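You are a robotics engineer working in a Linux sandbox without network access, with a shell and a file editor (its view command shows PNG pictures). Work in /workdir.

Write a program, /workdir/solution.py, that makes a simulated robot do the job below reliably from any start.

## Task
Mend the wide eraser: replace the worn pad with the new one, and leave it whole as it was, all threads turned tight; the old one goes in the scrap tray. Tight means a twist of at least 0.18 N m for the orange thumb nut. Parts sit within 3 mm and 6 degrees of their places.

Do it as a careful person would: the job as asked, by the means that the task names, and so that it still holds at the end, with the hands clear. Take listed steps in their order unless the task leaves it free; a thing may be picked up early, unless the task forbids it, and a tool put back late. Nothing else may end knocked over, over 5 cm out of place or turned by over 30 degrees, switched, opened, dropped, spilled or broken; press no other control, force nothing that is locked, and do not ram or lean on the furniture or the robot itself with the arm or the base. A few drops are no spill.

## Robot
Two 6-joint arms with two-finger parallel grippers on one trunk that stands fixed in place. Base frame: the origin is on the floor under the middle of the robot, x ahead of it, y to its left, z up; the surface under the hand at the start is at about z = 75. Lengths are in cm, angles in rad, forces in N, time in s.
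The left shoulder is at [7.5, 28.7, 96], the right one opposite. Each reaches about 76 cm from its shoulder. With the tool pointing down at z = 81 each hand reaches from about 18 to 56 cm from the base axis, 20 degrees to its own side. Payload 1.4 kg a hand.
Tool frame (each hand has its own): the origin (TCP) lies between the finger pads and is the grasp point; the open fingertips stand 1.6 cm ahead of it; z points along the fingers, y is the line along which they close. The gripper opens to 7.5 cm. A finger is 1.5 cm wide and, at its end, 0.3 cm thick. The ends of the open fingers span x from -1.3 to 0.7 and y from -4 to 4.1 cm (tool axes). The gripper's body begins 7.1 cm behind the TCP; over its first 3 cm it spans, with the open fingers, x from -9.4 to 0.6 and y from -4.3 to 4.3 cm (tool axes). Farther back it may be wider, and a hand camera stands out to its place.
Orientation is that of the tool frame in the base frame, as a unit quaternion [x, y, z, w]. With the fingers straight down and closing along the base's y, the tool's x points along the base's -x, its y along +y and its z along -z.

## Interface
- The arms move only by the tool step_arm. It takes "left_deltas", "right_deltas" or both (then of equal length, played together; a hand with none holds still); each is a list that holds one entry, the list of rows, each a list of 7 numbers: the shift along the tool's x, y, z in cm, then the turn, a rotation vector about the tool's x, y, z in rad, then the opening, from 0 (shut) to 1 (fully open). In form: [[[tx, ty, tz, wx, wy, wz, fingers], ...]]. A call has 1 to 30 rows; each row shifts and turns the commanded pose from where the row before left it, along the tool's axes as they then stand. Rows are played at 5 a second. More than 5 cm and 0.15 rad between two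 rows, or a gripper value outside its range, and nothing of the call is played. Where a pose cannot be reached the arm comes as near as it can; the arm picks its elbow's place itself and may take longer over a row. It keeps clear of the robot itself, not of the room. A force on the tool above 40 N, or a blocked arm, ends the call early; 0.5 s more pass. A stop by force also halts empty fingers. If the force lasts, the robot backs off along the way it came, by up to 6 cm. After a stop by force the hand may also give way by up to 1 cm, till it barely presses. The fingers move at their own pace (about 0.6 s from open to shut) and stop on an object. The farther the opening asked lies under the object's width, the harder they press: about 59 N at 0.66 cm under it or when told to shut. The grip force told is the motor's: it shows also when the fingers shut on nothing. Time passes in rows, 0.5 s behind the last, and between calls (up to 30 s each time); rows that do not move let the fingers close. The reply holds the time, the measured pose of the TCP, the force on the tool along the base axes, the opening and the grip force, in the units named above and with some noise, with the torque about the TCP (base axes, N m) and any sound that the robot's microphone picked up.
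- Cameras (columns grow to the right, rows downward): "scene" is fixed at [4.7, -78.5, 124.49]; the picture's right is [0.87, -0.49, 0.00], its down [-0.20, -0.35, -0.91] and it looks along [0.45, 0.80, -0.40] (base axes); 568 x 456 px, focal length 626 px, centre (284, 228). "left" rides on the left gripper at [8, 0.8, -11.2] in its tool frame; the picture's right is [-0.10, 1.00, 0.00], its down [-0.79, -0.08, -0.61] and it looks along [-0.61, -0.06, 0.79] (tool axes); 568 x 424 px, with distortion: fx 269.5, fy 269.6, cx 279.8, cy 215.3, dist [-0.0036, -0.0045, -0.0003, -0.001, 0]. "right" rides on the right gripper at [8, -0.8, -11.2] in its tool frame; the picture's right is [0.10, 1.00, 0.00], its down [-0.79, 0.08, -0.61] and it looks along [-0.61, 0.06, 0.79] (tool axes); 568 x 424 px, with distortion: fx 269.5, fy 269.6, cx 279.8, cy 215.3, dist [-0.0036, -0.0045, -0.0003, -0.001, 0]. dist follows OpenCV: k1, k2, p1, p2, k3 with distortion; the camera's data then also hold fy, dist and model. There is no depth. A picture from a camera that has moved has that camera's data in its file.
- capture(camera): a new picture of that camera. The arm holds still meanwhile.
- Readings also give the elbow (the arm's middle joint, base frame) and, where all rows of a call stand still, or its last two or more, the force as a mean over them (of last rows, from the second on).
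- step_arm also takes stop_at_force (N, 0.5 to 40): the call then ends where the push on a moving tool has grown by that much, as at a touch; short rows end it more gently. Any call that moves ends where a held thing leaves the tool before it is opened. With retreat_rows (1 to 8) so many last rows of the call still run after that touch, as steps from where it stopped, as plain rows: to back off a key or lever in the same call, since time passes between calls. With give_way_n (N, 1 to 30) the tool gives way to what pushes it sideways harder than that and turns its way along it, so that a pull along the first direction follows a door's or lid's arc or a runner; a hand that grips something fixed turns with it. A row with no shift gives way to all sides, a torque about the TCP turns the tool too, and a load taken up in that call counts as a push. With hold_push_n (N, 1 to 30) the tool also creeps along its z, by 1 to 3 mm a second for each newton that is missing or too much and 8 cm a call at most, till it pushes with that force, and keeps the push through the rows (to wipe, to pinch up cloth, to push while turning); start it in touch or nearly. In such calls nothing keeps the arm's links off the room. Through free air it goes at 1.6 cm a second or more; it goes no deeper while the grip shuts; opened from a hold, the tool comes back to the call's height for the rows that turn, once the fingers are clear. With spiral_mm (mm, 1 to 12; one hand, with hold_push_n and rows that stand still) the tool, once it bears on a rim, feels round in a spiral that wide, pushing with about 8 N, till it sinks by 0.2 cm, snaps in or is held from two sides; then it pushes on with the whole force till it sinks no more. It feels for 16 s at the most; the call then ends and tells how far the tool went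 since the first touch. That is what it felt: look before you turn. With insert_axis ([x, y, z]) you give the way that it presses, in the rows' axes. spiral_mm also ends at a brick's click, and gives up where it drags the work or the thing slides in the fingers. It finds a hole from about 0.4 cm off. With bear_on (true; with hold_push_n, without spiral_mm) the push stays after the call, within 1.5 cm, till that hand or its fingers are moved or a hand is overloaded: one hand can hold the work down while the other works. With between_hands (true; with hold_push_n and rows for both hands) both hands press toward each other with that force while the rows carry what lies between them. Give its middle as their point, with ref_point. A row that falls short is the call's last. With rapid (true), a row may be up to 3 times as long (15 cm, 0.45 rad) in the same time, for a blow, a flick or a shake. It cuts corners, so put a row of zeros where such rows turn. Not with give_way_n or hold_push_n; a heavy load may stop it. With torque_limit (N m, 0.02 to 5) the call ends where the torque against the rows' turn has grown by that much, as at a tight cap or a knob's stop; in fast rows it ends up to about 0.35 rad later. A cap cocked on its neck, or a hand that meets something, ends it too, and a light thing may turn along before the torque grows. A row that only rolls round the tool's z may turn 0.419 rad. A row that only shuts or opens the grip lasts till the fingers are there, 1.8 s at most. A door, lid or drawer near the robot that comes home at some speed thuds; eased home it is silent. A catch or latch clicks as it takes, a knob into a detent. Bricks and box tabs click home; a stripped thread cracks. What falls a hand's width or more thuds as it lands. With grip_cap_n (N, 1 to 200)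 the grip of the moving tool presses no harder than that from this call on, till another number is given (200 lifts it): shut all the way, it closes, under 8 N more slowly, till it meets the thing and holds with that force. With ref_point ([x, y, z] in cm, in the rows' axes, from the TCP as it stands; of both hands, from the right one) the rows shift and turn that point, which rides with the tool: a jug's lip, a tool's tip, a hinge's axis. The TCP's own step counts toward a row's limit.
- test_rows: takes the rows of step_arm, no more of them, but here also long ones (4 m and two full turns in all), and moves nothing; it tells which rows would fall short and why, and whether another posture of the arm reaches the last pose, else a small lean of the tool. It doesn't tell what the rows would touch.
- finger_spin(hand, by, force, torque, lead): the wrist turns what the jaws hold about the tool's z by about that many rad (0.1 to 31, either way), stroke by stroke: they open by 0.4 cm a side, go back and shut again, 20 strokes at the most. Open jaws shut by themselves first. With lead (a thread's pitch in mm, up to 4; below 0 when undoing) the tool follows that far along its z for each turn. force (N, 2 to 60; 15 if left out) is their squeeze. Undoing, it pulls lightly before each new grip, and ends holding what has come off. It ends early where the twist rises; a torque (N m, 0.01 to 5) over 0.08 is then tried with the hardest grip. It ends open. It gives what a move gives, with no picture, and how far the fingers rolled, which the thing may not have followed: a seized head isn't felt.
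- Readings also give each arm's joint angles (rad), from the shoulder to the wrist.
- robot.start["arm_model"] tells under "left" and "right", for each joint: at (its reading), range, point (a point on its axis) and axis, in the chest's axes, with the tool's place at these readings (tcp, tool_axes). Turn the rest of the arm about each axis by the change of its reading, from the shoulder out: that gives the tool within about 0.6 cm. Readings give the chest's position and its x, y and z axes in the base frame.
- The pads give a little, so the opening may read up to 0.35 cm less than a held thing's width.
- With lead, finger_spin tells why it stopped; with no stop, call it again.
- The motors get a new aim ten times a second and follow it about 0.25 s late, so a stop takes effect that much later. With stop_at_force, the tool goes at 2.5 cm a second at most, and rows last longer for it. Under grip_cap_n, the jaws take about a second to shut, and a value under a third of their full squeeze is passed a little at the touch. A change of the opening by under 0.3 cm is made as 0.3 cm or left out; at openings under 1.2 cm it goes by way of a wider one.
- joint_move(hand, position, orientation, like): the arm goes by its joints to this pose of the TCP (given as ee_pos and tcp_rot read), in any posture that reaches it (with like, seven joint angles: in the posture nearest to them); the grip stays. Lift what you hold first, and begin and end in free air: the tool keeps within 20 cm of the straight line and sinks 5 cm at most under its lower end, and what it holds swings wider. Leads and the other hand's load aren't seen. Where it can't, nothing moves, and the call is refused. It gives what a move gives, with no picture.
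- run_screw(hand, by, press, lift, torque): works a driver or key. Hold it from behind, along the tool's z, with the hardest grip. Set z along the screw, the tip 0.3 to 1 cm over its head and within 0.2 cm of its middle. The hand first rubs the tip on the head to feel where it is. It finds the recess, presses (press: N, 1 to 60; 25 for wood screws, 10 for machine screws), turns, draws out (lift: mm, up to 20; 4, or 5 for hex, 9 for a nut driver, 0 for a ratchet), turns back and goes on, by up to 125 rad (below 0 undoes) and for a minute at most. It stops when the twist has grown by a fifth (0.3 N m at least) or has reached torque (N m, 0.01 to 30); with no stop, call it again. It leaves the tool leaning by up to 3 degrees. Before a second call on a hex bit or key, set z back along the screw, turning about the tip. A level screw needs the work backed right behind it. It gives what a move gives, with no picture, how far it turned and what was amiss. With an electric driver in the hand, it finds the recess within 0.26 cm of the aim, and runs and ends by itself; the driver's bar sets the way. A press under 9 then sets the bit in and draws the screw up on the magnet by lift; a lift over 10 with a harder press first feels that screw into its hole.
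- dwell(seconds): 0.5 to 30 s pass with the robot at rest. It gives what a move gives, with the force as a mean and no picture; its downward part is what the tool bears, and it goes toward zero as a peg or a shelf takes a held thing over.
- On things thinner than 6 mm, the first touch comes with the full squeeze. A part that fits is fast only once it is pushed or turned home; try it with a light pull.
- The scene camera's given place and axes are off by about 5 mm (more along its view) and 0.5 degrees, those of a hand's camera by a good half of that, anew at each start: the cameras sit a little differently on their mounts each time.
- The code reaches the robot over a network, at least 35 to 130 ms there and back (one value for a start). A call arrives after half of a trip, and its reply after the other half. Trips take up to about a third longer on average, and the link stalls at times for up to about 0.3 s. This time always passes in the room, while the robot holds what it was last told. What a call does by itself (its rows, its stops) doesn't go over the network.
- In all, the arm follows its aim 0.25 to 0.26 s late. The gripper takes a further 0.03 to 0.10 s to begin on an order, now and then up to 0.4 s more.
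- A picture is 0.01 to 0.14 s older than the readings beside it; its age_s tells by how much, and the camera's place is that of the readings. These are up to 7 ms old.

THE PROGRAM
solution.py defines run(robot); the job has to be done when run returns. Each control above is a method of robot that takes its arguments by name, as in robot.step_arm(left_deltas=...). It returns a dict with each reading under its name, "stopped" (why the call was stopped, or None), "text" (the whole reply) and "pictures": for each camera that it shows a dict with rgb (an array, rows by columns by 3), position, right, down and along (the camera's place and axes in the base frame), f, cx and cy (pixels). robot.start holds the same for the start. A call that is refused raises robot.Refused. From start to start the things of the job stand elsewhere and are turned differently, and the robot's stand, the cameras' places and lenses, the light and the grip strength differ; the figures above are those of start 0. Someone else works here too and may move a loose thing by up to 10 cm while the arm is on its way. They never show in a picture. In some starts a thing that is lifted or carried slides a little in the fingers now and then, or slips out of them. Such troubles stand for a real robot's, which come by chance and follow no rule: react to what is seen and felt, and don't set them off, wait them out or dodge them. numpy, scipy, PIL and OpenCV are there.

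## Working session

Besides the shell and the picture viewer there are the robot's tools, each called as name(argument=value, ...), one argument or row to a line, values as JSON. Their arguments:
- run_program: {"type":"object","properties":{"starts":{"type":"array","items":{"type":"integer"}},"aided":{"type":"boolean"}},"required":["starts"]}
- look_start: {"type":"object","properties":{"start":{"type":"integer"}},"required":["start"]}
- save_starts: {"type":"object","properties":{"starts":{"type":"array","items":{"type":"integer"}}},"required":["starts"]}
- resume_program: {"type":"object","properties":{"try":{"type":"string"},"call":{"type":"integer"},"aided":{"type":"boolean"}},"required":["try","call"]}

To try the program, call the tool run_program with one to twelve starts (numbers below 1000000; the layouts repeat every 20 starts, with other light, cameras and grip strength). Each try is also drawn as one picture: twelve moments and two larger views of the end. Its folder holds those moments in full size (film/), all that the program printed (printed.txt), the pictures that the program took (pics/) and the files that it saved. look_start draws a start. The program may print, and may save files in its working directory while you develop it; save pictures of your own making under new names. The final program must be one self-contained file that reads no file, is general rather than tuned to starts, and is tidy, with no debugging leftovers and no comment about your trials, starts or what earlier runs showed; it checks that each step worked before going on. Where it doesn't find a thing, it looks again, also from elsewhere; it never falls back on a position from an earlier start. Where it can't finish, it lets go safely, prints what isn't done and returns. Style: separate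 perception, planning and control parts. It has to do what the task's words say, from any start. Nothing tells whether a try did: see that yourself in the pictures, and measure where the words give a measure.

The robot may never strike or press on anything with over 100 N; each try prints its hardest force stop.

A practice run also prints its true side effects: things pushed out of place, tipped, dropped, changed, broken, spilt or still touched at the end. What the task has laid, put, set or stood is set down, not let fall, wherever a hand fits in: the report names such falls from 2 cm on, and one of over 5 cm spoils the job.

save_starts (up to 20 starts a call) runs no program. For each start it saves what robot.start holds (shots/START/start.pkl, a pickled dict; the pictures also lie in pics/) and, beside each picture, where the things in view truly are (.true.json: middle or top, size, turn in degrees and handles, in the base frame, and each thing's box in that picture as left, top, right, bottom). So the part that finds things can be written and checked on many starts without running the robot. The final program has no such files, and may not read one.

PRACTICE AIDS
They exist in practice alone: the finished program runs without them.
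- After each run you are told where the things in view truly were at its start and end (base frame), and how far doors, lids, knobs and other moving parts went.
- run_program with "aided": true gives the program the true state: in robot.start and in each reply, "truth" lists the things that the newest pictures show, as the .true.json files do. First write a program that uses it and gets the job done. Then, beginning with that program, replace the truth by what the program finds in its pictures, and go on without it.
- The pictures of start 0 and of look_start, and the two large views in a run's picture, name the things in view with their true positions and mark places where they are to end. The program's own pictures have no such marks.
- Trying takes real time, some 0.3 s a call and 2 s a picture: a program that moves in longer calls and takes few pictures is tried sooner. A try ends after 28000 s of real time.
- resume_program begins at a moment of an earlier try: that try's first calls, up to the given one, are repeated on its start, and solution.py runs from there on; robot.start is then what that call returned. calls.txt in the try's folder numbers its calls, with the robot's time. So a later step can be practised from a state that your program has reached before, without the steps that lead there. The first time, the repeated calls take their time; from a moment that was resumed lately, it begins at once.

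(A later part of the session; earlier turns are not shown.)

```bash
cd /workdir; ls -la src dev; wc -l src/*; cat src/a_geometry.py src/b_solids.py src/b_tparts.py
```

```text
dev:
total 84
drwxr-xr-x  3 agent agent  4096 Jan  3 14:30 .
drwxr-xr-x 10 agent agent  4096 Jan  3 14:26 ..
drwxr-xr-x  2 agent agent  4096 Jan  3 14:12 __pycache__
-rw-r--r--  1 agent agent  1975 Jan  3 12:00 ba.py
-rw-r--r--  1 agent agent  2327 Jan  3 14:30 calib.py
-rw-r--r--  1 agent agent  1199 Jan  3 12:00 core.py
-rw-r--r--  1 agent agent 10732 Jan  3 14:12 exp13.py
-rw-r--r--  1 agent agent  1518 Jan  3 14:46 geo.py
-rw-r--r--  1 agent agent  1672 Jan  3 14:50 lg.py
-rw-r--r--  1 agent agent  4170 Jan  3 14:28 mkdata.py
-rw-r--r--  1 agent agent  1489 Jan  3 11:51 mont.py
-rwxr-xr-x  1 agent agent   107 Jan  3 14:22 py
-rw-r--r--  1 agent agent  4322 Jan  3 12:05 rig.py
-rw-r--r--  1 agent agent   145 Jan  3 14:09 short.sh
-rw-r--r--  1 agent agent   498 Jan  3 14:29 show.py
-rw-r--r--  1 agent agent  4200 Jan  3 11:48 xlib.py

src:
total 96
drwxr-xr-x  2 agent agent  4096 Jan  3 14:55 .
drwxr-xr-x 10 agent agent  4096 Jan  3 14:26 ..
-rw-r--r--  1 agent agent  2568 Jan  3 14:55 a_geometry.py
-rw-r--r--  1 agent agent  6832 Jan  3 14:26 b_solids.py
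-rw-r--r--  1 agent agent  4450 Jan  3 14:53 b_tparts.py
-rw-r--r--  1 agent agent 12357 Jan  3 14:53 c_fit.py
-rw-r--r--  1 agent agent  4599 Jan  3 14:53 d_search.py
-rw-r--r--  1 agent agent  6762 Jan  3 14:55 e_kinematics.py
-rw-r--r--  1 agent agent 12224 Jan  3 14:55 f_world.py
-rw-r--r--  1 agent agent 15965 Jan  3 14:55 g_plan.py
-rw-r--r--  1 agent agent  4386 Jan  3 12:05 h_control.py
  105 src/a_geometry.py
  140 src/b_solids.py
  101 src/b_tparts.py
  242 src/c_fit.py
   92 src/d_search.py
  133 src/e_kinematics.py
  254 src/f_world.py
  300 src/g_plan.py
  113 src/h_control.py
 1480 total
import copy
import functools
import itertools
from dataclasses import dataclass

import cv2
import numpy as np
from scipy.spatial import ConvexHull
from scipy.spatial.transform import Rotation

# ======================================================================================
# Geometry: poses are 4 x 4 matrices, lengths are in cm and angles in rad
# ======================================================================================

X, Y, Z = np.eye(3)
inv = np.linalg.inv
norm = np.linalg.norm


def unit(v):
    return v / np.maximum(norm(v, axis=-1, keepdims=True), 1e-12)


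def dot(a, b):
    return (a * b).sum(axis=-1)


def wrap(angle, period=2 * np.pi):
    return (angle + period / 2) % period - period / 2


def rot(vector):
    return cv2.Rodrigues(np.asarray(vector, float))[0]


def rotvec(matrix):
    return Rotation.from_matrix(matrix[:3, :3]).as_rotvec()


def pose(position=(0, 0, 0), rotation=None):
    matrix = np.eye(4)
    matrix[:3, 3] = position
    if rotation is not None:
        matrix[:3, :3] = rotation
    return matrix


def shift(x=0.0, y=0.0, z=0.0):
    return pose((x, y, z))


def turn(vector):
    return pose(rotation=rot(vector))


def flat(x, y, z, yaw=0.0):
    """The pose of something that stands upright."""
    return pose((x, y, z), rot(Z * yaw))


def raised(matrix, height):
    return shift(z=height) @ matrix


def place_of(matrix):
    return matrix[..., :3, 3].copy()


def yaw_of(matrix):
    return np.arctan2(matrix[1, 0], matrix[0, 0])


def tilt_of(matrix):
    return np.arccos(np.clip(matrix[2, 2], -1, 1))


def apply(matrix, points):
    """Points moved by a pose, or by each of a stack of poses."""
    return np.asarray(points, float) @ matrix[..., :3, :3].swapaxes(-1, -2) + matrix[..., None, :3, 3]


def to_twist(matrix):
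    return np.concatenate([matrix[:3, 3], rotvec(matrix)])


def from_twist(twist):
    return pose(twist[:3], rot(twist[3:]))


def between(start, end, share):
    """The pose that lies a share of the way from start to end."""
    return start @ from_twist(share * to_twist(inv(start) @ end))


def doubt_of(sideways, upward, tilt, yaw):
    """The covariance of a pose, as a twist in its own frame."""
    return np.diag(np.square([sideways, sideways, upward, tilt, tilt, yaw]))


def carried(doubt, placed):
    """A frame's doubt as that of a second frame, which is placed in the first."""
    back = inv(placed)
    slopes = np.kron(np.eye(2), back[:3, :3])
    slopes[:3, 3:] = np.cross(place_of(back), back[:3, :3].T).T
    return slopes @ doubt @ slopes.T


# ======================================================================================
# Perception: solids, their outlines and what they hide
# ======================================================================================

COLOURS = {
    "board": (0.86, 1.03, 1.00), "blue": (0.22, 0.55, 1.35), "orange": (1.60, 0.62, 0.16),
    "brass": (1.25, 1.00, 0.28), "red": (1.60, 0.20, 0.20), "steel": (1.00, 1.00, 1.04),
    "felt": (1.00, 1.00, 0.96), "worn": (0.95, 0.92, 1.15), "plate": (0.98, 0.97, 1.06),
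    "finger": (1.00, 1.00, 1.00), "unknown": (1.00, 1.00, 1.00),
}
MATERIALS = list(COLOURS)
VIVID = ["blue", "orange", "red", "brass"]
SAMPLE_STEP = 0.25


def along_line(start, end, step=SAMPLE_STEP, margin=0.1):
    """Points on a straight edge, and its direction at each."""
    length = norm(end - start)
    count = max(1, int((length - 2 * margin) / step))
    share = (margin + (np.arange(count) + 0.5) / count * (length - 2 * margin)) / length
    return start + np.outer(share, end - start), np.tile((end - start) / length, (count, 1))


def joined(edges):
    if not edges:
        return np.zeros((0, 3)), np.zeros((0, 3))
    return np.vstack([e[0] for e in edges]), np.vstack([e[1] for e in edges])


class Solid:
    """A convex shape given by its planes, less the hollows that are cut from it."""

    def __init__(self, material, planes, corners, hollows=()):
        self.material, self.planes, self.corners, self.hollows = material, planes, corners, hollows
        self.middle = (corners.min(axis=0) + corners.max(axis=0)) / 2
        self.bound = norm(corners - self.middle, axis=1).max()

    def span(self, eye, ways, swell=0.0):
        """Where rays enter and leave the convex shape."""
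        slope = ways @ self.planes[:, :3].T
        crossing = (self.planes[:, 3] + swell - self.planes[:, :3] @ eye) / np.where(slope == 0, 1e-9, slope)
        return np.where(slope < 0, crossing, -np.inf).max(axis=1), np.where(slope >= 0, crossing, np.inf).min(axis=1)

    def depths(self, eye, ways):
        """How far rays go before they meet the solid."""
        depths, toward = np.full(len(ways), np.inf), self.middle - eye
        near = np.flatnonzero((ways @ toward) ** 2 > toward @ toward - self.bound ** 2)
        if len(near):
            enter, leave = self.span(eye, ways[near])
            for hollow in self.hollows:
                opens, closes = hollow.span(eye, ways[near], 0.003)
                enter = np.where((opens <= enter) & (enter < closes), closes, enter)
            depths[near] = np.where((enter < leave) & (enter > 0), enter, np.inf)
        return depths

    def gaps(self, points):
        """Roughly how far points lie outside the convex shape."""
        return (points @ self.planes[:, :3].T - self.planes[:, 3]).max(axis=1)

    def outline(self, eye):
        return joined([])


def hull(corners):
    """A shape that only hides things and stands in the way."""
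    return Solid("unknown", np.unique(ConvexHull(corners).equations.round(5), axis=0) * [1, 1, 1, -1], corners)


class Box(Solid):
    """An upright box; with rounded edges only its silhouette counts as outline."""

    def __init__(self, material, length, width, foot, top, x=0.0, rounding=0.0, hollows=()):
        middle, half = np.array([x, 0.0, (foot + top) / 2]), np.array([length, width, top - foot]) / 2
        core, self.rounding = half - rounding, rounding
        normals = [sign * axis for axis in np.eye(3) for sign in (1, -1)]
        if rounding:
            normals += [unit(a + b) for a, b in itertools.combinations(normals, 2) if a @ b == 0]
        normals = np.array(normals)
        planes = np.column_stack([normals, normals @ middle + np.abs(normals) @ core + rounding])
        super().__init__(material, planes, middle + half * list(itertools.product((1, -1), repeat=3)), hollows)
        self.edges = []
        for k, sign_a, sign_b in itertools.product(range(3), (1, -1), (1, -1)):
            along, a, b = np.roll(np.eye(3), -k, axis=0) * [[1], [sign_a], [sign_b]]
            centre = middle + (a + b) * core
            self.edges.append((a, b, centre, *along_line(centre - along * core, centre + along * core)))
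        self.rims = joined([edge[3:] for edge in self.edges if not edge[4][0, 2]])

    def outline(self, eye):
        edges = [hollow.rims for hollow in self.hollows]
        for a, b, centre, points, tangents in self.edges:
            ahead, aside = (eye - centre) @ a, (eye - centre) @ b
            facing = int(ahead > self.rounding) + int(aside > self.rounding)
            if facing == 1 or (facing == 2 and not self.rounding):
                outward = (aside * a - ahead * b) * np.sign(aside - ahead) / np.hypot(ahead, aside)
                edges.append((points + self.rounding * outward, tangents))
        return joined(edges)


class Cylinder(Solid):
    """An upright cylinder."""

    def __init__(self, material, radius, foot, top, x=0.0, hollows=()):
        self.radius, self.foot, self.top, self.axis = radius, foot, top, x * X
        sides, self.spokes = self.fan(16), self.fan(int(np.clip(radius * 40, 12, 52)))
        planes = np.vstack([np.column_stack([sides, sides @ self.axis + radius * 0.99]), [*Z, top], [*-Z, -foot]])
        corners = np.vstack([self.ring(sides, height)[0] for height in (foot, top)])
        super().__init__(material, planes, corners, hollows)
        self.rims = joined([self.ring(self.spokes, height) for height in (foot, top)])

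    @staticmethod
    def fan(count):
        angles = np.arange(count) * 2 * np.pi / count
        return np.column_stack([np.cos(angles), np.sin(angles), np.zeros(count)])

    def ring(self, spokes, height):
        return self.axis + self.radius * spokes + Z * height, spokes[:, [1, 0, 2]] * [-1, 1, 0]

    def outline(self, eye):
        offset = (eye - self.axis) * [1, 1, 0]
        near = self.spokes @ offset > self.radius
        edges = [hollow.rims for hollow in self.hollows]
        edges += [self.ring(self.spokes[near | (eye[2] > self.top)], self.top),
                  self.ring(self.spokes[near | (eye[2] < self.foot)], self.foot)]
        if norm(offset) > self.radius and self.top - self.foot > 0.5:
            for sign in (1, -1):
                spoke = rot(Z * sign * np.arccos(self.radius / norm(offset))) @ unit(offset)
                limb = self.axis + self.radius * spoke
                edges.append(along_line(limb + Z * self.foot, limb + Z * self.top, 0.16, 0.05))
        return joined(edges)


def cast(bodies, rays):
    """How far rays from the camera go to each solid of bodies, given as (solids, pose) pairs."""
    depths = []
    for solids, placed in bodies:
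        eye, ways = place_of(inv(placed)), rays @ placed[:3, :3]
        depths += [solid.depths(eye, ways) for solid in solids]
    return np.array(depths)


# ======================================================================================
# Perception: the things of the job, each with its origin in the middle of its underside
# ======================================================================================

BOARD_Z, BOARD_SIZE = 75.9, (76.0, 32.0)
STUD_X, STUD_TOP, PAD_PITCH = 10.0, 5.8, 4.7
PAD_SEAT, FRAME_SEAT, WASHER_SEAT, NUT_SEAT, NUT_FREE = 2.2, 2.6, 3.4, 4.2, 4.8
THREAD_PITCH = 0.1
TRAY_FLOOR = 0.4
FULL_OPENING = 7.5
POCKETS = (-PAD_PITCH, 0.0, PAD_PITCH)
STUDS = (-STUD_X, STUD_X)


def body_solids():
    pockets = [Box("blue", 4.1, 4.96, PAD_SEAT - 0.1, FRAME_SEAT, x) for x in POCKETS]
    label = Box("unknown", 9.4, 6.06, 0.0, 1.7)
    return [Box("blue", 23.55, 5.98, 0.1, PAD_SEAT, rounding=0.27), label,
            Box("blue", 14.1, 5.5, PAD_SEAT - 0.1, FRAME_SEAT, hollows=pockets),
            *[Cylinder("blue", 0.9, PAD_SEAT, FRAME_SEAT, x) for x in STUDS],
            *[Cylinder("steel", 0.3, FRAME_SEAT, STUD_TOP - 0.07, x) for x in STUDS]]


def pad_solids(felt, x=0.0, z=0.0):
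    return [Box("plate", 4.0, 4.8, z, z + 0.42, x), Box(felt, 3.22, 3.8, z + 0.4, z + 2.98, x)]


def frame_solids(x=0.0, z=0.0):
    windows = [Box("steel", 3.35, 3.95, z, z + 0.8, x + along) for along in POCKETS]
    holes = [Cylinder("steel", 0.39, z, z + 0.8, x + along) for along in STUDS]
    return [Box("steel", 23.24, 5.35, z, z + 0.8, x, hollows=windows + holes)]


def washer_solids(x=0.0, z=0.0):
    return [Cylinder("brass", 1.073, z, z + 0.79, x, [Cylinder("brass", 0.37, z, z + 0.79, x)])]


def nut_solids(x=0.0, z=0.0):
    return [Cylinder("orange", radius, z + foot, z + top, x, [Cylinder("orange", 0.3, z + foot, z + top, x)])
            for radius, foot, top in ((1.293, 0.44, 1.5), (0.95, 0.0, 0.44))]


def tray_solids():
    return [Box("red", 15.0, 13.0, 0.0, 3.0, hollows=[Box("red", 14.0, 12.0, TRAY_FLOOR, 3.0)])]


@dataclass(frozen=True)
class Kind:
    """What a thing looks like and how it is gripped."""
    name: str
    build: object
    size: tuple
    shades: tuple
    symmetry: float
    across: float = 0.0
    tip_height: float = 0.0
    squeeze: float = 0.0

    @functools.lru_cache(maxsize=None)
    def solids(self, *shifted):
        return self.build(*shifted)

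    @property
    def round(self):
        return self.symmetry < 1


BODY = Kind("eraser", body_solids, (23.6, 6.0, 2.6), ("blue", "orange", "worn"), np.pi)
TRAY = Kind("scrap tray", tray_solids, (15.0, 13.0, 3.0), ("red",), np.pi)
NEW_PAD = Kind("new pad", functools.partial(pad_solids, "felt"), (4.0, 4.8, 3.1), ("grey",), np.pi, 3.85, 1.1, 15.0)
WORN_PAD = Kind("worn pad", functools.partial(pad_solids, "worn"), (4.0, 4.8, 3.1), ("worn", "grey"), np.pi, 3.85, 1.1, 15.0)
FRAME = Kind("frame", frame_solids, (23.2, 5.3, 0.8), ("grey",), np.pi, 5.3, 0.1, 200.0)
WASHER = Kind("washer", washer_solids, (2.2, 2.2, 0.8), ("brass", "wood"), np.pi / 12, 2.2, 0.1, 20.0)
NUT = Kind("nut", nut_solids, (2.6, 2.6, 1.5), ("orange",), np.pi / 12, 2.6, 0.4, 25.0)

FINGER_EDGE = np.array([(0.72, 2.29, -5.05), (0.67, 1.51, -3.05), (0.64, 0.69, -0.95), (0.64, 0.49, 0.35),
                        (0.64, 0.26, 1.53), (0.64, 0.0, 1.53), (-0.45, 0.0, 1.53), (-1.56, 0.0, 0.35),
                        (-2.80, 0.0, -1.55), (-3.88, 0.0, -3.25)])


def finger_outline(opening):
    """The fingers' silhouette as their own camera sees it, in the tool's frame."""
    edges = []
    for side in (1, -1):
        corners = (FINGER_EDGE + Y * opening / 2) * [1, side, 1]
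        edges += [along_line(a, b, min(0.25, norm(b - a) / 3), 0.03) for a, b in zip(corners, corners[1:])]
    points, tangents = joined(edges)
    return Outline(points, tangents, np.full((len(points), 2), MATERIALS.index("finger")))


@functools.lru_cache(maxsize=None)
def gripper_solids(opening):
    """What a gripper hides, with a little to spare, in the tool's frame."""
    tip = [(0.75, -0.05, 1.7), (0.75, 0.38, 1.7), (-0.6, -0.05, 1.7), (-0.6, 0.38, 1.7), (-1.7, -0.05, 0.35),
           (0.75, -0.05, -1.0), (0.75, 0.8, -1.0), (-2.6, -0.05, -1.0)]
    wing = [(0.75, -0.05, -0.9), (0.75, 0.8, -0.9), (-2.5, -0.05, -0.9), (0.9, 2.5, -5.2), (1.0, 2.5, -6.4),
            (1.0, -0.05, -6.4), (-6.2, -0.05, -6.4)]
    fingers = [hull((np.array(corners) + Y * opening / 2) * [1, side, 1]) for corners in (tip, wing) for side in (1, -1)]
    return [*fingers, Box("unknown", 10.6, 9.0, -24.0, -5.7, x=-4.3)]
```

```bash
cd /workdir; cat src/c_fit.py src/d_search.py src/e_kinematics.py
```

```text
# ======================================================================================
# Perception: pictures and their colours
# ======================================================================================


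def tint_of(colours):
    """Red and blue against green, as logarithms: shadows hardly change it."""
    logs = np.log(np.asarray(colours, np.float32))
    return logs[..., ::2] - logs[..., 1:2]


SHADES = {"board": (0.0, 0.0), "grey": (0.125, 0.03), "worn": (0.24, 0.30), "wood": (0.33, -0.55),
          "blue": (-0.22, 0.38), "orange": (1.05, -1.05), "brass": (0.42, -1.0), "red": (1.45, 0.05)}


class View:
    """A picture with its lens, the place that is read for its camera, and its colour cast."""

    def __init__(self, picture, board_tint=None):
        self.rgb = picture["rgb"].astype(np.float32)
        self.focal = np.array([picture["f"], picture.get("fy", picture["f"])], float)
        self.centre = np.array([picture["cx"], picture["cy"]], float) - 0.5
        self.lens = np.array(picture.get("dist", np.zeros(5)), float)
        self.size = np.array(self.rgb.shape[1::-1])
        axes = np.column_stack([picture["right"], picture["down"], picture["along"]])
        self.camera = pose(picture["position"], Rotation.from_matrix(axes).as_matrix())
        self.blurred = cv2.GaussianBlur(self.rgb, (0, 0), 1.3) + 1
        self.board_tint = self.find_board_tint(board_tint)
        red, blue = np.exp(self.board_tint - tint_of(COLOURS["board"]))
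        self.smooth = cv2.GaussianBlur(self.rgb, (0, 0), 0.7) / np.float32([red, 1, blue])

    def find_board_tint(self, earlier):
        """The board is the greenest of the large pale areas in front of the robot."""
        pixels = np.mgrid[2:self.size[0]:5, 2:self.size[1]:5].reshape(2, -1).T
        colours, ground = self.blurred[pixels[:, 1], pixels[:, 0]], self.on_level(self.camera, pixels, BOARD_Z)
        tints = tint_of(colours)
        tints = tints[(colours[:, 1] > 25) & (colours[:, 1] < 235) & (norm(tints - [-0.08, 0], axis=1) < 0.3)
                      & (np.abs(ground[:, 0] - 38) < 22) & (np.abs(ground[:, 1]) < 45)]
        if earlier is not None:
            start, anchor = earlier, 40.0
        elif len(tints):
            start, anchor = tints[np.argsort(tints @ [1, 0.5])[len(tints) // 8]], 1e-6
        else:
            return tint_of(COLOURS["board"])
        tint = start
        for _ in range(6):
            weights = np.exp(-0.5 * ((tints - tint) ** 2).sum(axis=1) / 0.035 ** 2)
            tint = (weights @ tints + anchor * start) / (weights.sum() + anchor)
        return tint

    def shades(self):
        """For each pixel the number of the nearest of SHADES, or -1 where it is too dark to tell."""
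        tints = tint_of(self.blurred) - np.float32(self.board_tint)
        nearest = np.argmin([((tints - np.float32(shade)) ** 2).sum(axis=2) for shade in SHADES.values()], axis=0)
        return np.where(self.blurred.max(axis=2) > 12, nearest, -1).astype(np.int8)

    def distortion(self, plane):
        k1, k2, p1, p2, k3 = self.lens
        x, y = np.clip(plane, -1.5, 1.5).T
        r2 = x * x + y * y
        radial = r2 * (k1 + r2 * (k2 + r2 * k3))
        return np.column_stack([x * radial + 2 * p1 * x * y + p2 * (r2 + 2 * x * x),
                                y * radial + 2 * p2 * x * y + p1 * (r2 + 2 * y * y)])

    def project(self, points):
        """Pixels of points given in the camera's frame."""
        points = np.atleast_2d(points)
        plane = points[:, :2] / np.maximum(points[:, 2:], 0.1)
        return (plane + self.distortion(plane)) * self.focal + self.centre

    def rays(self, pixels):
        """Unit rays, in the camera's frame, through pixels."""
        seen = (np.atleast_2d(pixels) - self.centre) / self.focal
        plane = seen - self.distortion(seen - self.distortion(seen))
        return unit(np.column_stack([plane, np.ones(len(plane))]))

    def on_level(self, camera, pixels, height):
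        """Where the rays through pixels meet a level, in the base frame."""
        ways = self.rays(pixels) @ camera[:3, :3].T
        return place_of(camera) + ways * (height - camera[2, 3]) / np.minimum(ways[:, 2:], -1e-3)

    def holds(self, pixels, margin=0):
        return np.all((pixels > margin) & (pixels < self.size - 1 - margin), axis=-1)

    def colours(self, pixels):
        """Colours, freed of their cast, at a table of pixels."""
        pixels = pixels.astype(np.float32)
        return cv2.remap(self.smooth, pixels[..., 0], pixels[..., 1], cv2.INTER_LINEAR, borderMode=cv2.BORDER_REPLICATE)


# ======================================================================================
# Perception: fitting a shape's outline to a picture
# ======================================================================================


def edge_filters():
    """What tells an edge between two materials from a shadow's.

    Beside a vivid material it is the colour mix that is blind to the plainer one, and between
    the board and something grey it is the step in tint."""
    mixes, steps = np.zeros((len(MATERIALS), len(MATERIALS), 3)), np.zeros((len(MATERIALS), len(MATERIALS), 2))
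    for (i, first), (j, second) in itertools.permutations(enumerate(MATERIALS), 2):
        ranks = [VIVID.index(m) if m in VIVID else len(VIVID) for m in (first, second)]
        if ranks[0] < ranks[1]:
            vivid, plain = unit(np.array(COLOURS[first])), unit(np.array(COLOURS[second]))
            mix = unit(vivid - (vivid @ plain) * plain)
            mixes[i, j], mixes[j, i] = -mix, mix
        elif first == "board" and second not in VIVID:
            step = tint_of(COLOURS[second]) - tint_of(COLOURS[first])
            steps[i, j], steps[j, i] = step / (step @ step), -step / (step @ step)
    return mixes, steps


MIXES, TINT_STEPS = edge_filters()
TRUST = np.where(MIXES.any(axis=2), 1.0, np.where(TINT_STEPS.any(axis=2), 0.8, 0.4))


@dataclass
class Outline:
    """Points on the edges that should show, with the materials on their two sides."""
    points: np.ndarray
    tangents: np.ndarray
    sides: np.ndarray

    @property
    def trust(self):
        return TRUST[tuple(self.sides.T)]

    def in_picture(self, view, placed):
        pixels = view.project(apply(placed, self.points))
        ways = unit(view.project(apply(placed, self.points + 0.02 * self.tangents)) - pixels)
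        return pixels, ways, ways[:, ::-1] * [1, -1]


def materials_of(bodies):
    return np.array([MATERIALS.index(solid.material) for solids, _ in bodies for solid in solids])


def visible_outline(view, solids, placed, others=()):
    """The edges of solids that neither they nor the other bodies hide."""
    edges = [solid.outline(place_of(inv(placed))) for solid in solids]
    points, tangents = joined(edges)
    owners = np.repeat(np.arange(len(solids)), [len(e[0]) for e in edges])
    pixels, _, normals = Outline(points, tangents, None).in_picture(view, placed)
    seen = apply(placed, points)
    keep = view.holds(pixels, 4) & (seen[:, 2] > 2) & (np.abs(dot(unit(seen), tangents @ placed[:3, :3].T)) < 0.93)
    points, tangents, owners, pixels, normals, seen = (a[keep] for a in (points, tangents, owners, pixels, normals, seen))
    bodies = [(solids, placed), *others]
    materials = materials_of(bodies)
    depths = cast(bodies, view.rays(np.vstack([pixels - 1.5 * normals, pixels + 1.5 * normals])))
    first, depths = depths.argmin(axis=0).reshape(2, -1), depths.min(axis=0).reshape(2, -1)
    sides = np.where(np.isfinite(depths), materials[first], MATERIALS.index("board")).T
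    own = (first == owners) & np.isfinite(depths)
    unhidden = depths > norm(seen, axis=1) * (1 - 3 / view.focal[0]) - 0.08
    shown = own.any(axis=0) & unhidden.any(axis=0) & (own | unhidden).all(axis=0)
    shown &= (sides != MATERIALS.index("unknown")).all(axis=1) & (sides != MATERIALS.index("blue")).any(axis=1)
    return Outline(points[shown], tangents[shown], sides[shown])


def edge_candidates(view, outline, placed, reach):
    """For each outline point, where across it the picture has a fitting edge, and how clear."""
    pixels, ways, normals = outline.in_picture(view, placed)
    offsets = np.arange(-np.ceil(reach) - 3, np.ceil(reach) + 3.1, 0.5)
    line = pixels[:, None] + offsets[:, None] * normals[:, None]
    profile = sum(view.colours(line + along * ways[:, None]) for along in (-1.3, 0, 1.3)) / 3
    slope = (profile[:, 6:-2] - profile[:, 2:-6]) / 2
    level = norm(profile[:, 5:-5], axis=2)
    mixes, steps = MIXES[tuple(outline.sides.T)], TINT_STEPS[tuple(outline.sides.T)]
    by_mix, by_tint = mixes.any(axis=1)[:, None], steps.any(axis=1)[:, None]
    response = np.where(by_mix, np.einsum("ntc,nc->nt", slope, mixes), norm(slope, axis=2))
    before, here, after = response[:, :-2], np.maximum(response[:, 1:-1], 0), response[:, 2:]
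    peak = (here > before) & (here >= after) & view.holds(line[:, 5:-5], 1)
    nudge = np.where(peak, 0.25 * (before - after) / np.minimum(before - 2 * here + after, -1e-6), 0)
    contrast = (here / np.where(by_mix | by_tint, 1.5 + 0.012 * level, 2.5 + 0.02 * level)) ** 3
    tints = tint_of(profile + 2)
    tinted = np.clip(0.15 + 1.8 * np.einsum("ntc,nc->nt", tints[:, 10:] - tints[:, :-10], steps), 0, 1)
    clarity = peak * contrast / (1 + contrast) * np.where(by_tint, tinted, 1)
    rival = np.maximum((here * clarity).max(axis=1, keepdims=True), 1e-6)
    return offsets[5:-5] + nudge, clarity * np.sqrt(np.minimum(1.3 * here / rival, 1)), normals


def pixel_slopes(view, points, placed, normals):
    """How far each point moves across its edge, in pixels, for a small twist of its body."""
    seen = apply(placed, points)
    across = normals * view.focal / seen[:, 2:]
    push = np.column_stack([across, -dot(across, seen[:, :2]) / seen[:, 2]]) @ placed[:3, :3]
    return np.hstack([push, np.cross(points, push)])


def agreement(view, outline, placed):
    """For each outline point, from 0 to 1, whether the picture has its edge."""
    offsets, clarity, _ = edge_candidates(view, outline, placed, 3)
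    return (clarity * np.exp(-0.5 * (offsets / 1.2) ** 2)).max(axis=1)


@dataclass
class Fit:
    """A body's pose in the camera's frame, its covariance, and how well the picture bears it out."""
    placed: np.ndarray
    doubt: np.ndarray
    score: float = 0.0
    support: float = 0.0

    @property
    def merit(self):
        return (self.score - 0.25) * self.support ** 0.3


def fit_outline(view, outline_at, guess, doubt, reach, start=None):
    """Draw an outline onto the picture's edges.

    outline_at gives the outline for a pose, doubt the covariance of the guess as a twist in the
    body's frame, and reach how many pixels the search starts with."""
    placed, prior = guess if start is None else start, inv(doubt)
    for stage, width in enumerate([*np.geomspace(max(reach / 2, 1.0), 0.9, 1 + int(np.log2(reach) * 1.4)), 0.8]):
        if stage % 2 == 0:
            outline = outline_at(placed)
        trust = outline.trust
        if trust.sum() < 8:
            return Fit(guess, doubt)
        offsets, clarity, normals = edge_candidates(view, outline, placed, max(2.5 * width, 3))
        slopes = pixel_slopes(view, outline.points, placed, normals)
        away, step = to_twist(inv(guess) @ placed), np.zeros(6)
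        for _ in range(5):
            belief = clarity * np.exp(-0.5 * ((offsets - (slopes @ step)[:, None]) / width) ** 2)
            total = belief.sum(axis=1)
            aim = (belief * offsets).sum(axis=1) / np.maximum(total, 1e-9)
            weights = trust * np.minimum(total, 1) * total / (total + 0.15)
            weights /= width * (1 + weights.sum() / 80)
            information = prior + slopes.T @ (slopes * weights[:, None])
            step = np.linalg.solve(information, slopes.T @ (weights * aim) - prior @ away)
        placed = placed @ from_twist(step)
    votes = agreement(view, outline, placed)
    return Fit(placed, inv(information), votes @ trust / trust.sum(), trust.sum())


def fit_body(view, solids, guess, doubt, reach, others=(), start=None):
    """Fit solids to the picture while other bodies, as (solids, pose) pairs, may hide them."""
    return fit_outline(view, lambda placed: visible_outline(view, solids, placed, others), guess, doubt, reach, start)


# ======================================================================================
# Perception: searching a picture for a thing
# ======================================================================================

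CELL = 0.5
GRID_X, GRID_Y = np.arange(8.0, 72.0, CELL), np.arange(-62.0, 62.0, CELL)
GRID = np.stack([*np.meshgrid(GRID_X, GRID_Y), np.full((len(GRID_Y), len(GRID_X)), BOARD_Z)], axis=-1)


def seen_from_above(view, camera, height, others=()):
    """A map of the shades that show on a level over the board; -1 where it is hidden."""
    seen = apply(inv(camera), GRID.reshape(-1, 3) + Z * height)
    pixels = view.project(seen)
    shown = np.flatnonzero(view.holds(pixels, 1) & (seen[:, 2] > 2))
    if others:
        shown = shown[cast(others, unit(seen[shown])).min(axis=0) > norm(seen[shown], axis=1) + 0.2]
    shades = np.full(len(seen), -1)
    shades[shown] = view.shades[tuple(np.round(pixels[shown, ::-1]).astype(int).T)]
    return shades.reshape(GRID.shape[:2])


def is_shade(shades, *names):
    return np.isin(shades, [list(SHADES).index(name) for name in names])


def beyond(size, yaw, rounded=False):
    """A small map of how far each cell lies outside a thing in its middle."""
    count = int(np.hypot(size[0] + 4, size[1] + 4) / 2 / CELL)
    cells = np.mgrid[-count:count + 1, -count:count + 1][::-1].transpose(1, 2, 0) * CELL @ rot(Z * yaw)[:2, :2]
    return norm(cells, axis=2) - size[0] / 2 if rounded else (np.abs(cells) - np.array(size[:2]) / 2).max(axis=2)


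def footprint(kind, yaw):
    """Weights for the cells that a thing surely covers, and for those just round it."""
    outside = beyond(kind.size, yaw, kind.round)
    inner, ring = np.clip(0.5 - (outside + 0.3) / CELL, 0, 1), (outside > 0.3) & (outside < 1.6)
    return inner / inner.sum(), ring / ring.sum()


def summed(evidence, weights):
    return cv2.filter2D(np.float32(evidence), -1, np.float32(weights), borderType=cv2.BORDER_CONSTANT)


def peaks(scores, yaws, apart, count, least):
    """Upright poses at the highest of scores, which has one map for each yaw."""
    places = []
    while len(places) < count and scores.max() > least:
        turned, row, column = np.unravel_index(scores.argmax(), scores.shape)
        places.append(flat(*GRID[row, column], yaws[turned]))
        scores[:, norm(GRID - GRID[row, column], axis=2) < apart] = least
    return places


def likely_places(view, camera, kind, others=(), count=3):
    """Upright poses on the board at which the picture's colours suggest a thing, the best first."""
    levels = np.array([seen_from_above(view, camera, share * kind.size[2], others) for share in (0.2, 0.85)])
    bare = is_shade(levels, "board").any(axis=0)
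    own = is_shade(levels, *kind.shades).any(axis=0) & ~bare
    inside = 1.0 * own - 0.7 * bare
    if kind is BODY:
        inside += 0.5 * is_shade(levels, "grey").all(axis=0)
    yaws = [0.0] if kind.round else np.linspace(0, np.pi, 6 if kind.size[0] < 10 else 24, endpoint=False)
    shapes = [footprint(kind, yaw) for yaw in yaws]
    scores = [summed(inside, inner) + summed(1.0 * bare - own, ring) - 2 * (summed(own, inner) < 0.05) for inner, ring in shapes]
    return peaks(np.array(scores), yaws, 0.6 * kind.size[1], count, 0.45)


def board_place(evidence):
    """The board's pose from a map that is positive where it showed and negative where the desk did."""
    yaws = np.radians(np.arange(-150, -29, 2))
    scores = [summed(evidence, np.clip(0.5 - beyond(BOARD_SIZE, yaw) / CELL, 0, 1)) for yaw in yaws]
    return peaks(np.array(scores), yaws, 1.0, 1, -np.inf)[0]


def best_fit(view, solids, guess, doubt, others, enough=0.62, tries=8, start=None):
    """Fit solids from the guess, and while that is poor, from other poses that its doubt allows."""
    middle = guess if start is None else start
    corners = np.vstack([solid.corners for solid in solids])[::5]
    slopes = np.vstack([pixel_slopes(view, corners, middle, np.tile(way, (len(corners), 1))) for way in np.eye(2)])
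    scatter = np.sqrt(np.median(((slopes @ doubt) * slopes).sum(axis=1)))
    reach = float(np.clip(3 * scatter, 4, 16))
    best = fit_body(view, solids, guess, doubt, reach, others, middle)
    jolts = np.random.default_rng(0).multivariate_normal(np.zeros(6), doubt * min(1.5, (9 / scatter) ** 2), tries)
    for jolt in jolts:
        if best.score > enough or not best.support:
            break
        fit = fit_body(view, solids, guess, doubt, max(reach / 2, 4), others, middle @ from_twist(jolt))
        if fit.merit > best.merit:
            best = fit
    return best


# ======================================================================================
# Perception: where the hands truly are
# ======================================================================================

SIDES = {"left": 1, "right": -1}
JOINT_RANGE = np.array([[-2.583, 3.019], [-1.536, 2.059], [0.035, 3.054], [-1.536, 1.536],
                        [0.035, 3.107], [-2.059, 2.059]])
SHOULDER_OUT, UPPER_ARM, FOREARM, FOREARM_BEND, WRIST_LINK = 2.0, 26.4, 25.224, 0.2402, 7.4
WRIST_TO_TCP = np.array([4.4, 0.0, 16.63])


def arm_base(side):
    return np.array([6.0, 30.0 * SIDES[side], 96.0])


def arm_chain(side, joints):
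    """The places of shoulder, elbow, forearm's end and wrist, and the tool's pose."""
    sign = SIDES[side]
    swivel = rot(Z * -sign * joints[0])
    pitches = np.cumsum(joints[1:4]) - [0, FOREARM_BEND, 0]
    links = [SHOULDER_OUT * X] + [length * np.array([np.sin(pitch), 0, np.cos(pitch)])
                                  for length, pitch in zip((UPPER_ARM, FOREARM, WRIST_LINK), pitches)]
    points = arm_base(side) + np.cumsum(links, axis=0) @ swivel.T
    axes = swivel @ rot(Y * pitches[2]) @ rot(X * sign * (np.pi / 2 - joints[4])) @ rot(Z * -sign * joints[5])
    return points, pose(points[3] + axes @ WRIST_TO_TCP, axes)


def tool_at(side, joints):
    return arm_chain(side, joints)[1]


def joints_for(side, tool):
    """The joint angles for a tool pose or a stack of them, and the length that the arm has to spare."""
    sign = SIDES[side]
    wrist = place_of(tool) - tool[..., :3, :3] @ WRIST_TO_TCP - arm_base(side)
    outward = unit(wrist * [1, 1, 0])
    leftward = outward[..., [1, 0, 2]] * [-1, 1, 0]
    ahead, aside, along = (tool[..., :3, k] for k in range(3))
    pitch = np.arctan2(dot(along, outward), along[..., 2]) % (2 * np.pi)
    out = dot(wrist, outward) - SHOULDER_OUT - WRIST_LINK * np.sin(pitch)
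    up = wrist[..., 2] - WRIST_LINK * np.cos(pitch)
    bend = np.arccos(np.clip((out ** 2 + up ** 2 - UPPER_ARM ** 2 - FOREARM ** 2) / (2 * UPPER_ARM * FOREARM), -1, 1))
    shoulder = np.arctan2(out, up) - np.arctan2(FOREARM * np.sin(bend), UPPER_ARM + FOREARM * np.cos(bend))
    elbow = bend + FOREARM_BEND
    level = np.cos(pitch)[..., None] * outward - np.sin(pitch)[..., None] * Z
    joints = [-sign * np.arctan2(outward[..., 1], outward[..., 0]), shoulder, elbow, pitch - shoulder - elbow,
              np.arccos(np.clip(-sign * dot(along, leftward), -1, 1)), sign * np.arctan2(dot(aside, level), dot(ahead, level))]
    return np.stack(joints, axis=-1), UPPER_ARM + FOREARM - np.hypot(out, up)


class Estimate:
    """A Kalman filter for how each arm differs from its readings and for the eraser's place.

    An arm has joint offsets, sag at shoulder and elbow, a shift of its foot, and a small rest
    that holds only near the pose at which it was last seen."""

    ARM_DOUBT = np.array([0.02, 0.02, 0.025, 0.06, 0.05, 0.06, 0.012, 0.012, 1.2, 1.0, 0.6,
                          0.09, 0.09, 0.09, 0.003, 0.003, 0.002])
    OFFSETS, SAG, FOOT, REST = slice(0, 6), slice(6, 8), slice(8, 11), slice(11, 17)
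    ERASER = slice(34, 37)

    def __init__(self):
        self.state = np.zeros(37)
        self.doubt = np.diag(np.square([*self.ARM_DOUBT, *self.ARM_DOUBT, 50.0, 50.0, 3.0]))
        self.last_seen = {}

    def restore(self, other):
        self.state, self.doubt = other.state.copy(), other.doubt.copy()

    def slots(self, side):
        return np.arange(17) + (0 if side == "left" else 17)

    def joint_errors(self, arm, joints):
        forearm = FOREARM * np.sin(joints[..., 1] + joints[..., 2] - FOREARM_BEND)
        levers = np.stack([UPPER_ARM * np.sin(joints[..., 1]) + forearm - 35, forearm - 24], axis=-1) / 35
        return arm[self.OFFSETS] + (arm[self.SAG] * levers) @ np.eye(6)[1:3]

    def true_tool(self, side, reading, state=None):
        arm = (self.state if state is None else state)[self.slots(side)]
        joints = joints_for(side, reading)[0]
        return (pose(arm[self.FOOT]) @ tool_at(side, joints + self.joint_errors(arm, joints))
                @ from_twist(arm[self.REST]))

    def true_joints(self, side, tool):
        """The joint readings at which the tool is truly at a pose, and the arm's spare length."""
        arm = self.state[self.slots(side)]
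        joints, spare = joints_for(side, pose(-arm[self.FOOT]) @ tool @ inv(from_twist(arm[self.REST])))
        return joints - self.joint_errors(arm, joints - self.joint_errors(arm, joints)), spare

    def eraser(self, state=None):
        x, y, yaw = (self.state if state is None else state)[self.ERASER]
        return flat(x, y, BOARD_Z, yaw)

    def set_eraser(self, placed, sideways, yaw):
        self.state[self.ERASER] = placed[0, 3], placed[1, 3], yaw_of(placed)
        self.doubt[self.ERASER, :] = self.doubt[:, self.ERASER] = 0
        self.loosen_eraser(sideways, yaw)

    def loosen_eraser(self, sideways, yaw):
        self.doubt[self.ERASER, self.ERASER] += np.diag(np.square([sideways, sideways, yaw]))

    def age(self, side, reading):
        """Let the arm's small rest fade with the way that it has come since it was last seen."""
        way = to_twist(inv(self.last_seen.get(side, reading)) @ reading)
        self.last_seen[side] = reading
        kept = 0.97 * np.exp(-np.hypot(norm(way[:3]) / 15, norm(way[3:]) / 1.2) ** 1.5)
        rest = self.slots(side)[self.REST]
        self.state[rest] *= kept
        self.doubt[rest, :] *= kept
        self.doubt[:, rest] *= kept
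        self.doubt[rest, rest] += (1 - kept ** 2) * self.ARM_DOUBT[self.REST] ** 2

    def linearise(self, predict):
        """A pose that follows from the state, with the slopes of its twist."""
        expected = predict(self.state)
        moved = inv(expected) @ np.array([predict(state) for state in self.state + 1e-6 * np.eye(len(self.state))])
        return expected, np.array([*place_of(moved).T, moved[:, 2, 1], moved[:, 0, 2], moved[:, 1, 0]]) / 1e-6

    def absorb(self, slopes, expected_doubt, change, remaining_doubt):
        gain = self.doubt @ slopes.T @ inv(expected_doubt)
        self.state = self.state + gain @ change
        self.doubt = self.doubt - gain @ (expected_doubt - remaining_doubt) @ gain.T
        self.doubt = (self.doubt + self.doubt.T) / 2

    def tie_to_reading(self, side, reading):
        """Take in that the fingertips lie within some millimetres of where they are read."""
        expected, slopes = self.linearise(lambda state: self.true_tool(side, reading, state))
        slopes = slopes[:3]
        before = slopes @ self.doubt @ slopes.T
        after = inv(inv(before) + np.eye(3) / 0.6 ** 2)
        self.absorb(slopes, before, after @ place_of(inv(expected) @ reading) / 0.6 ** 2, after)
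```

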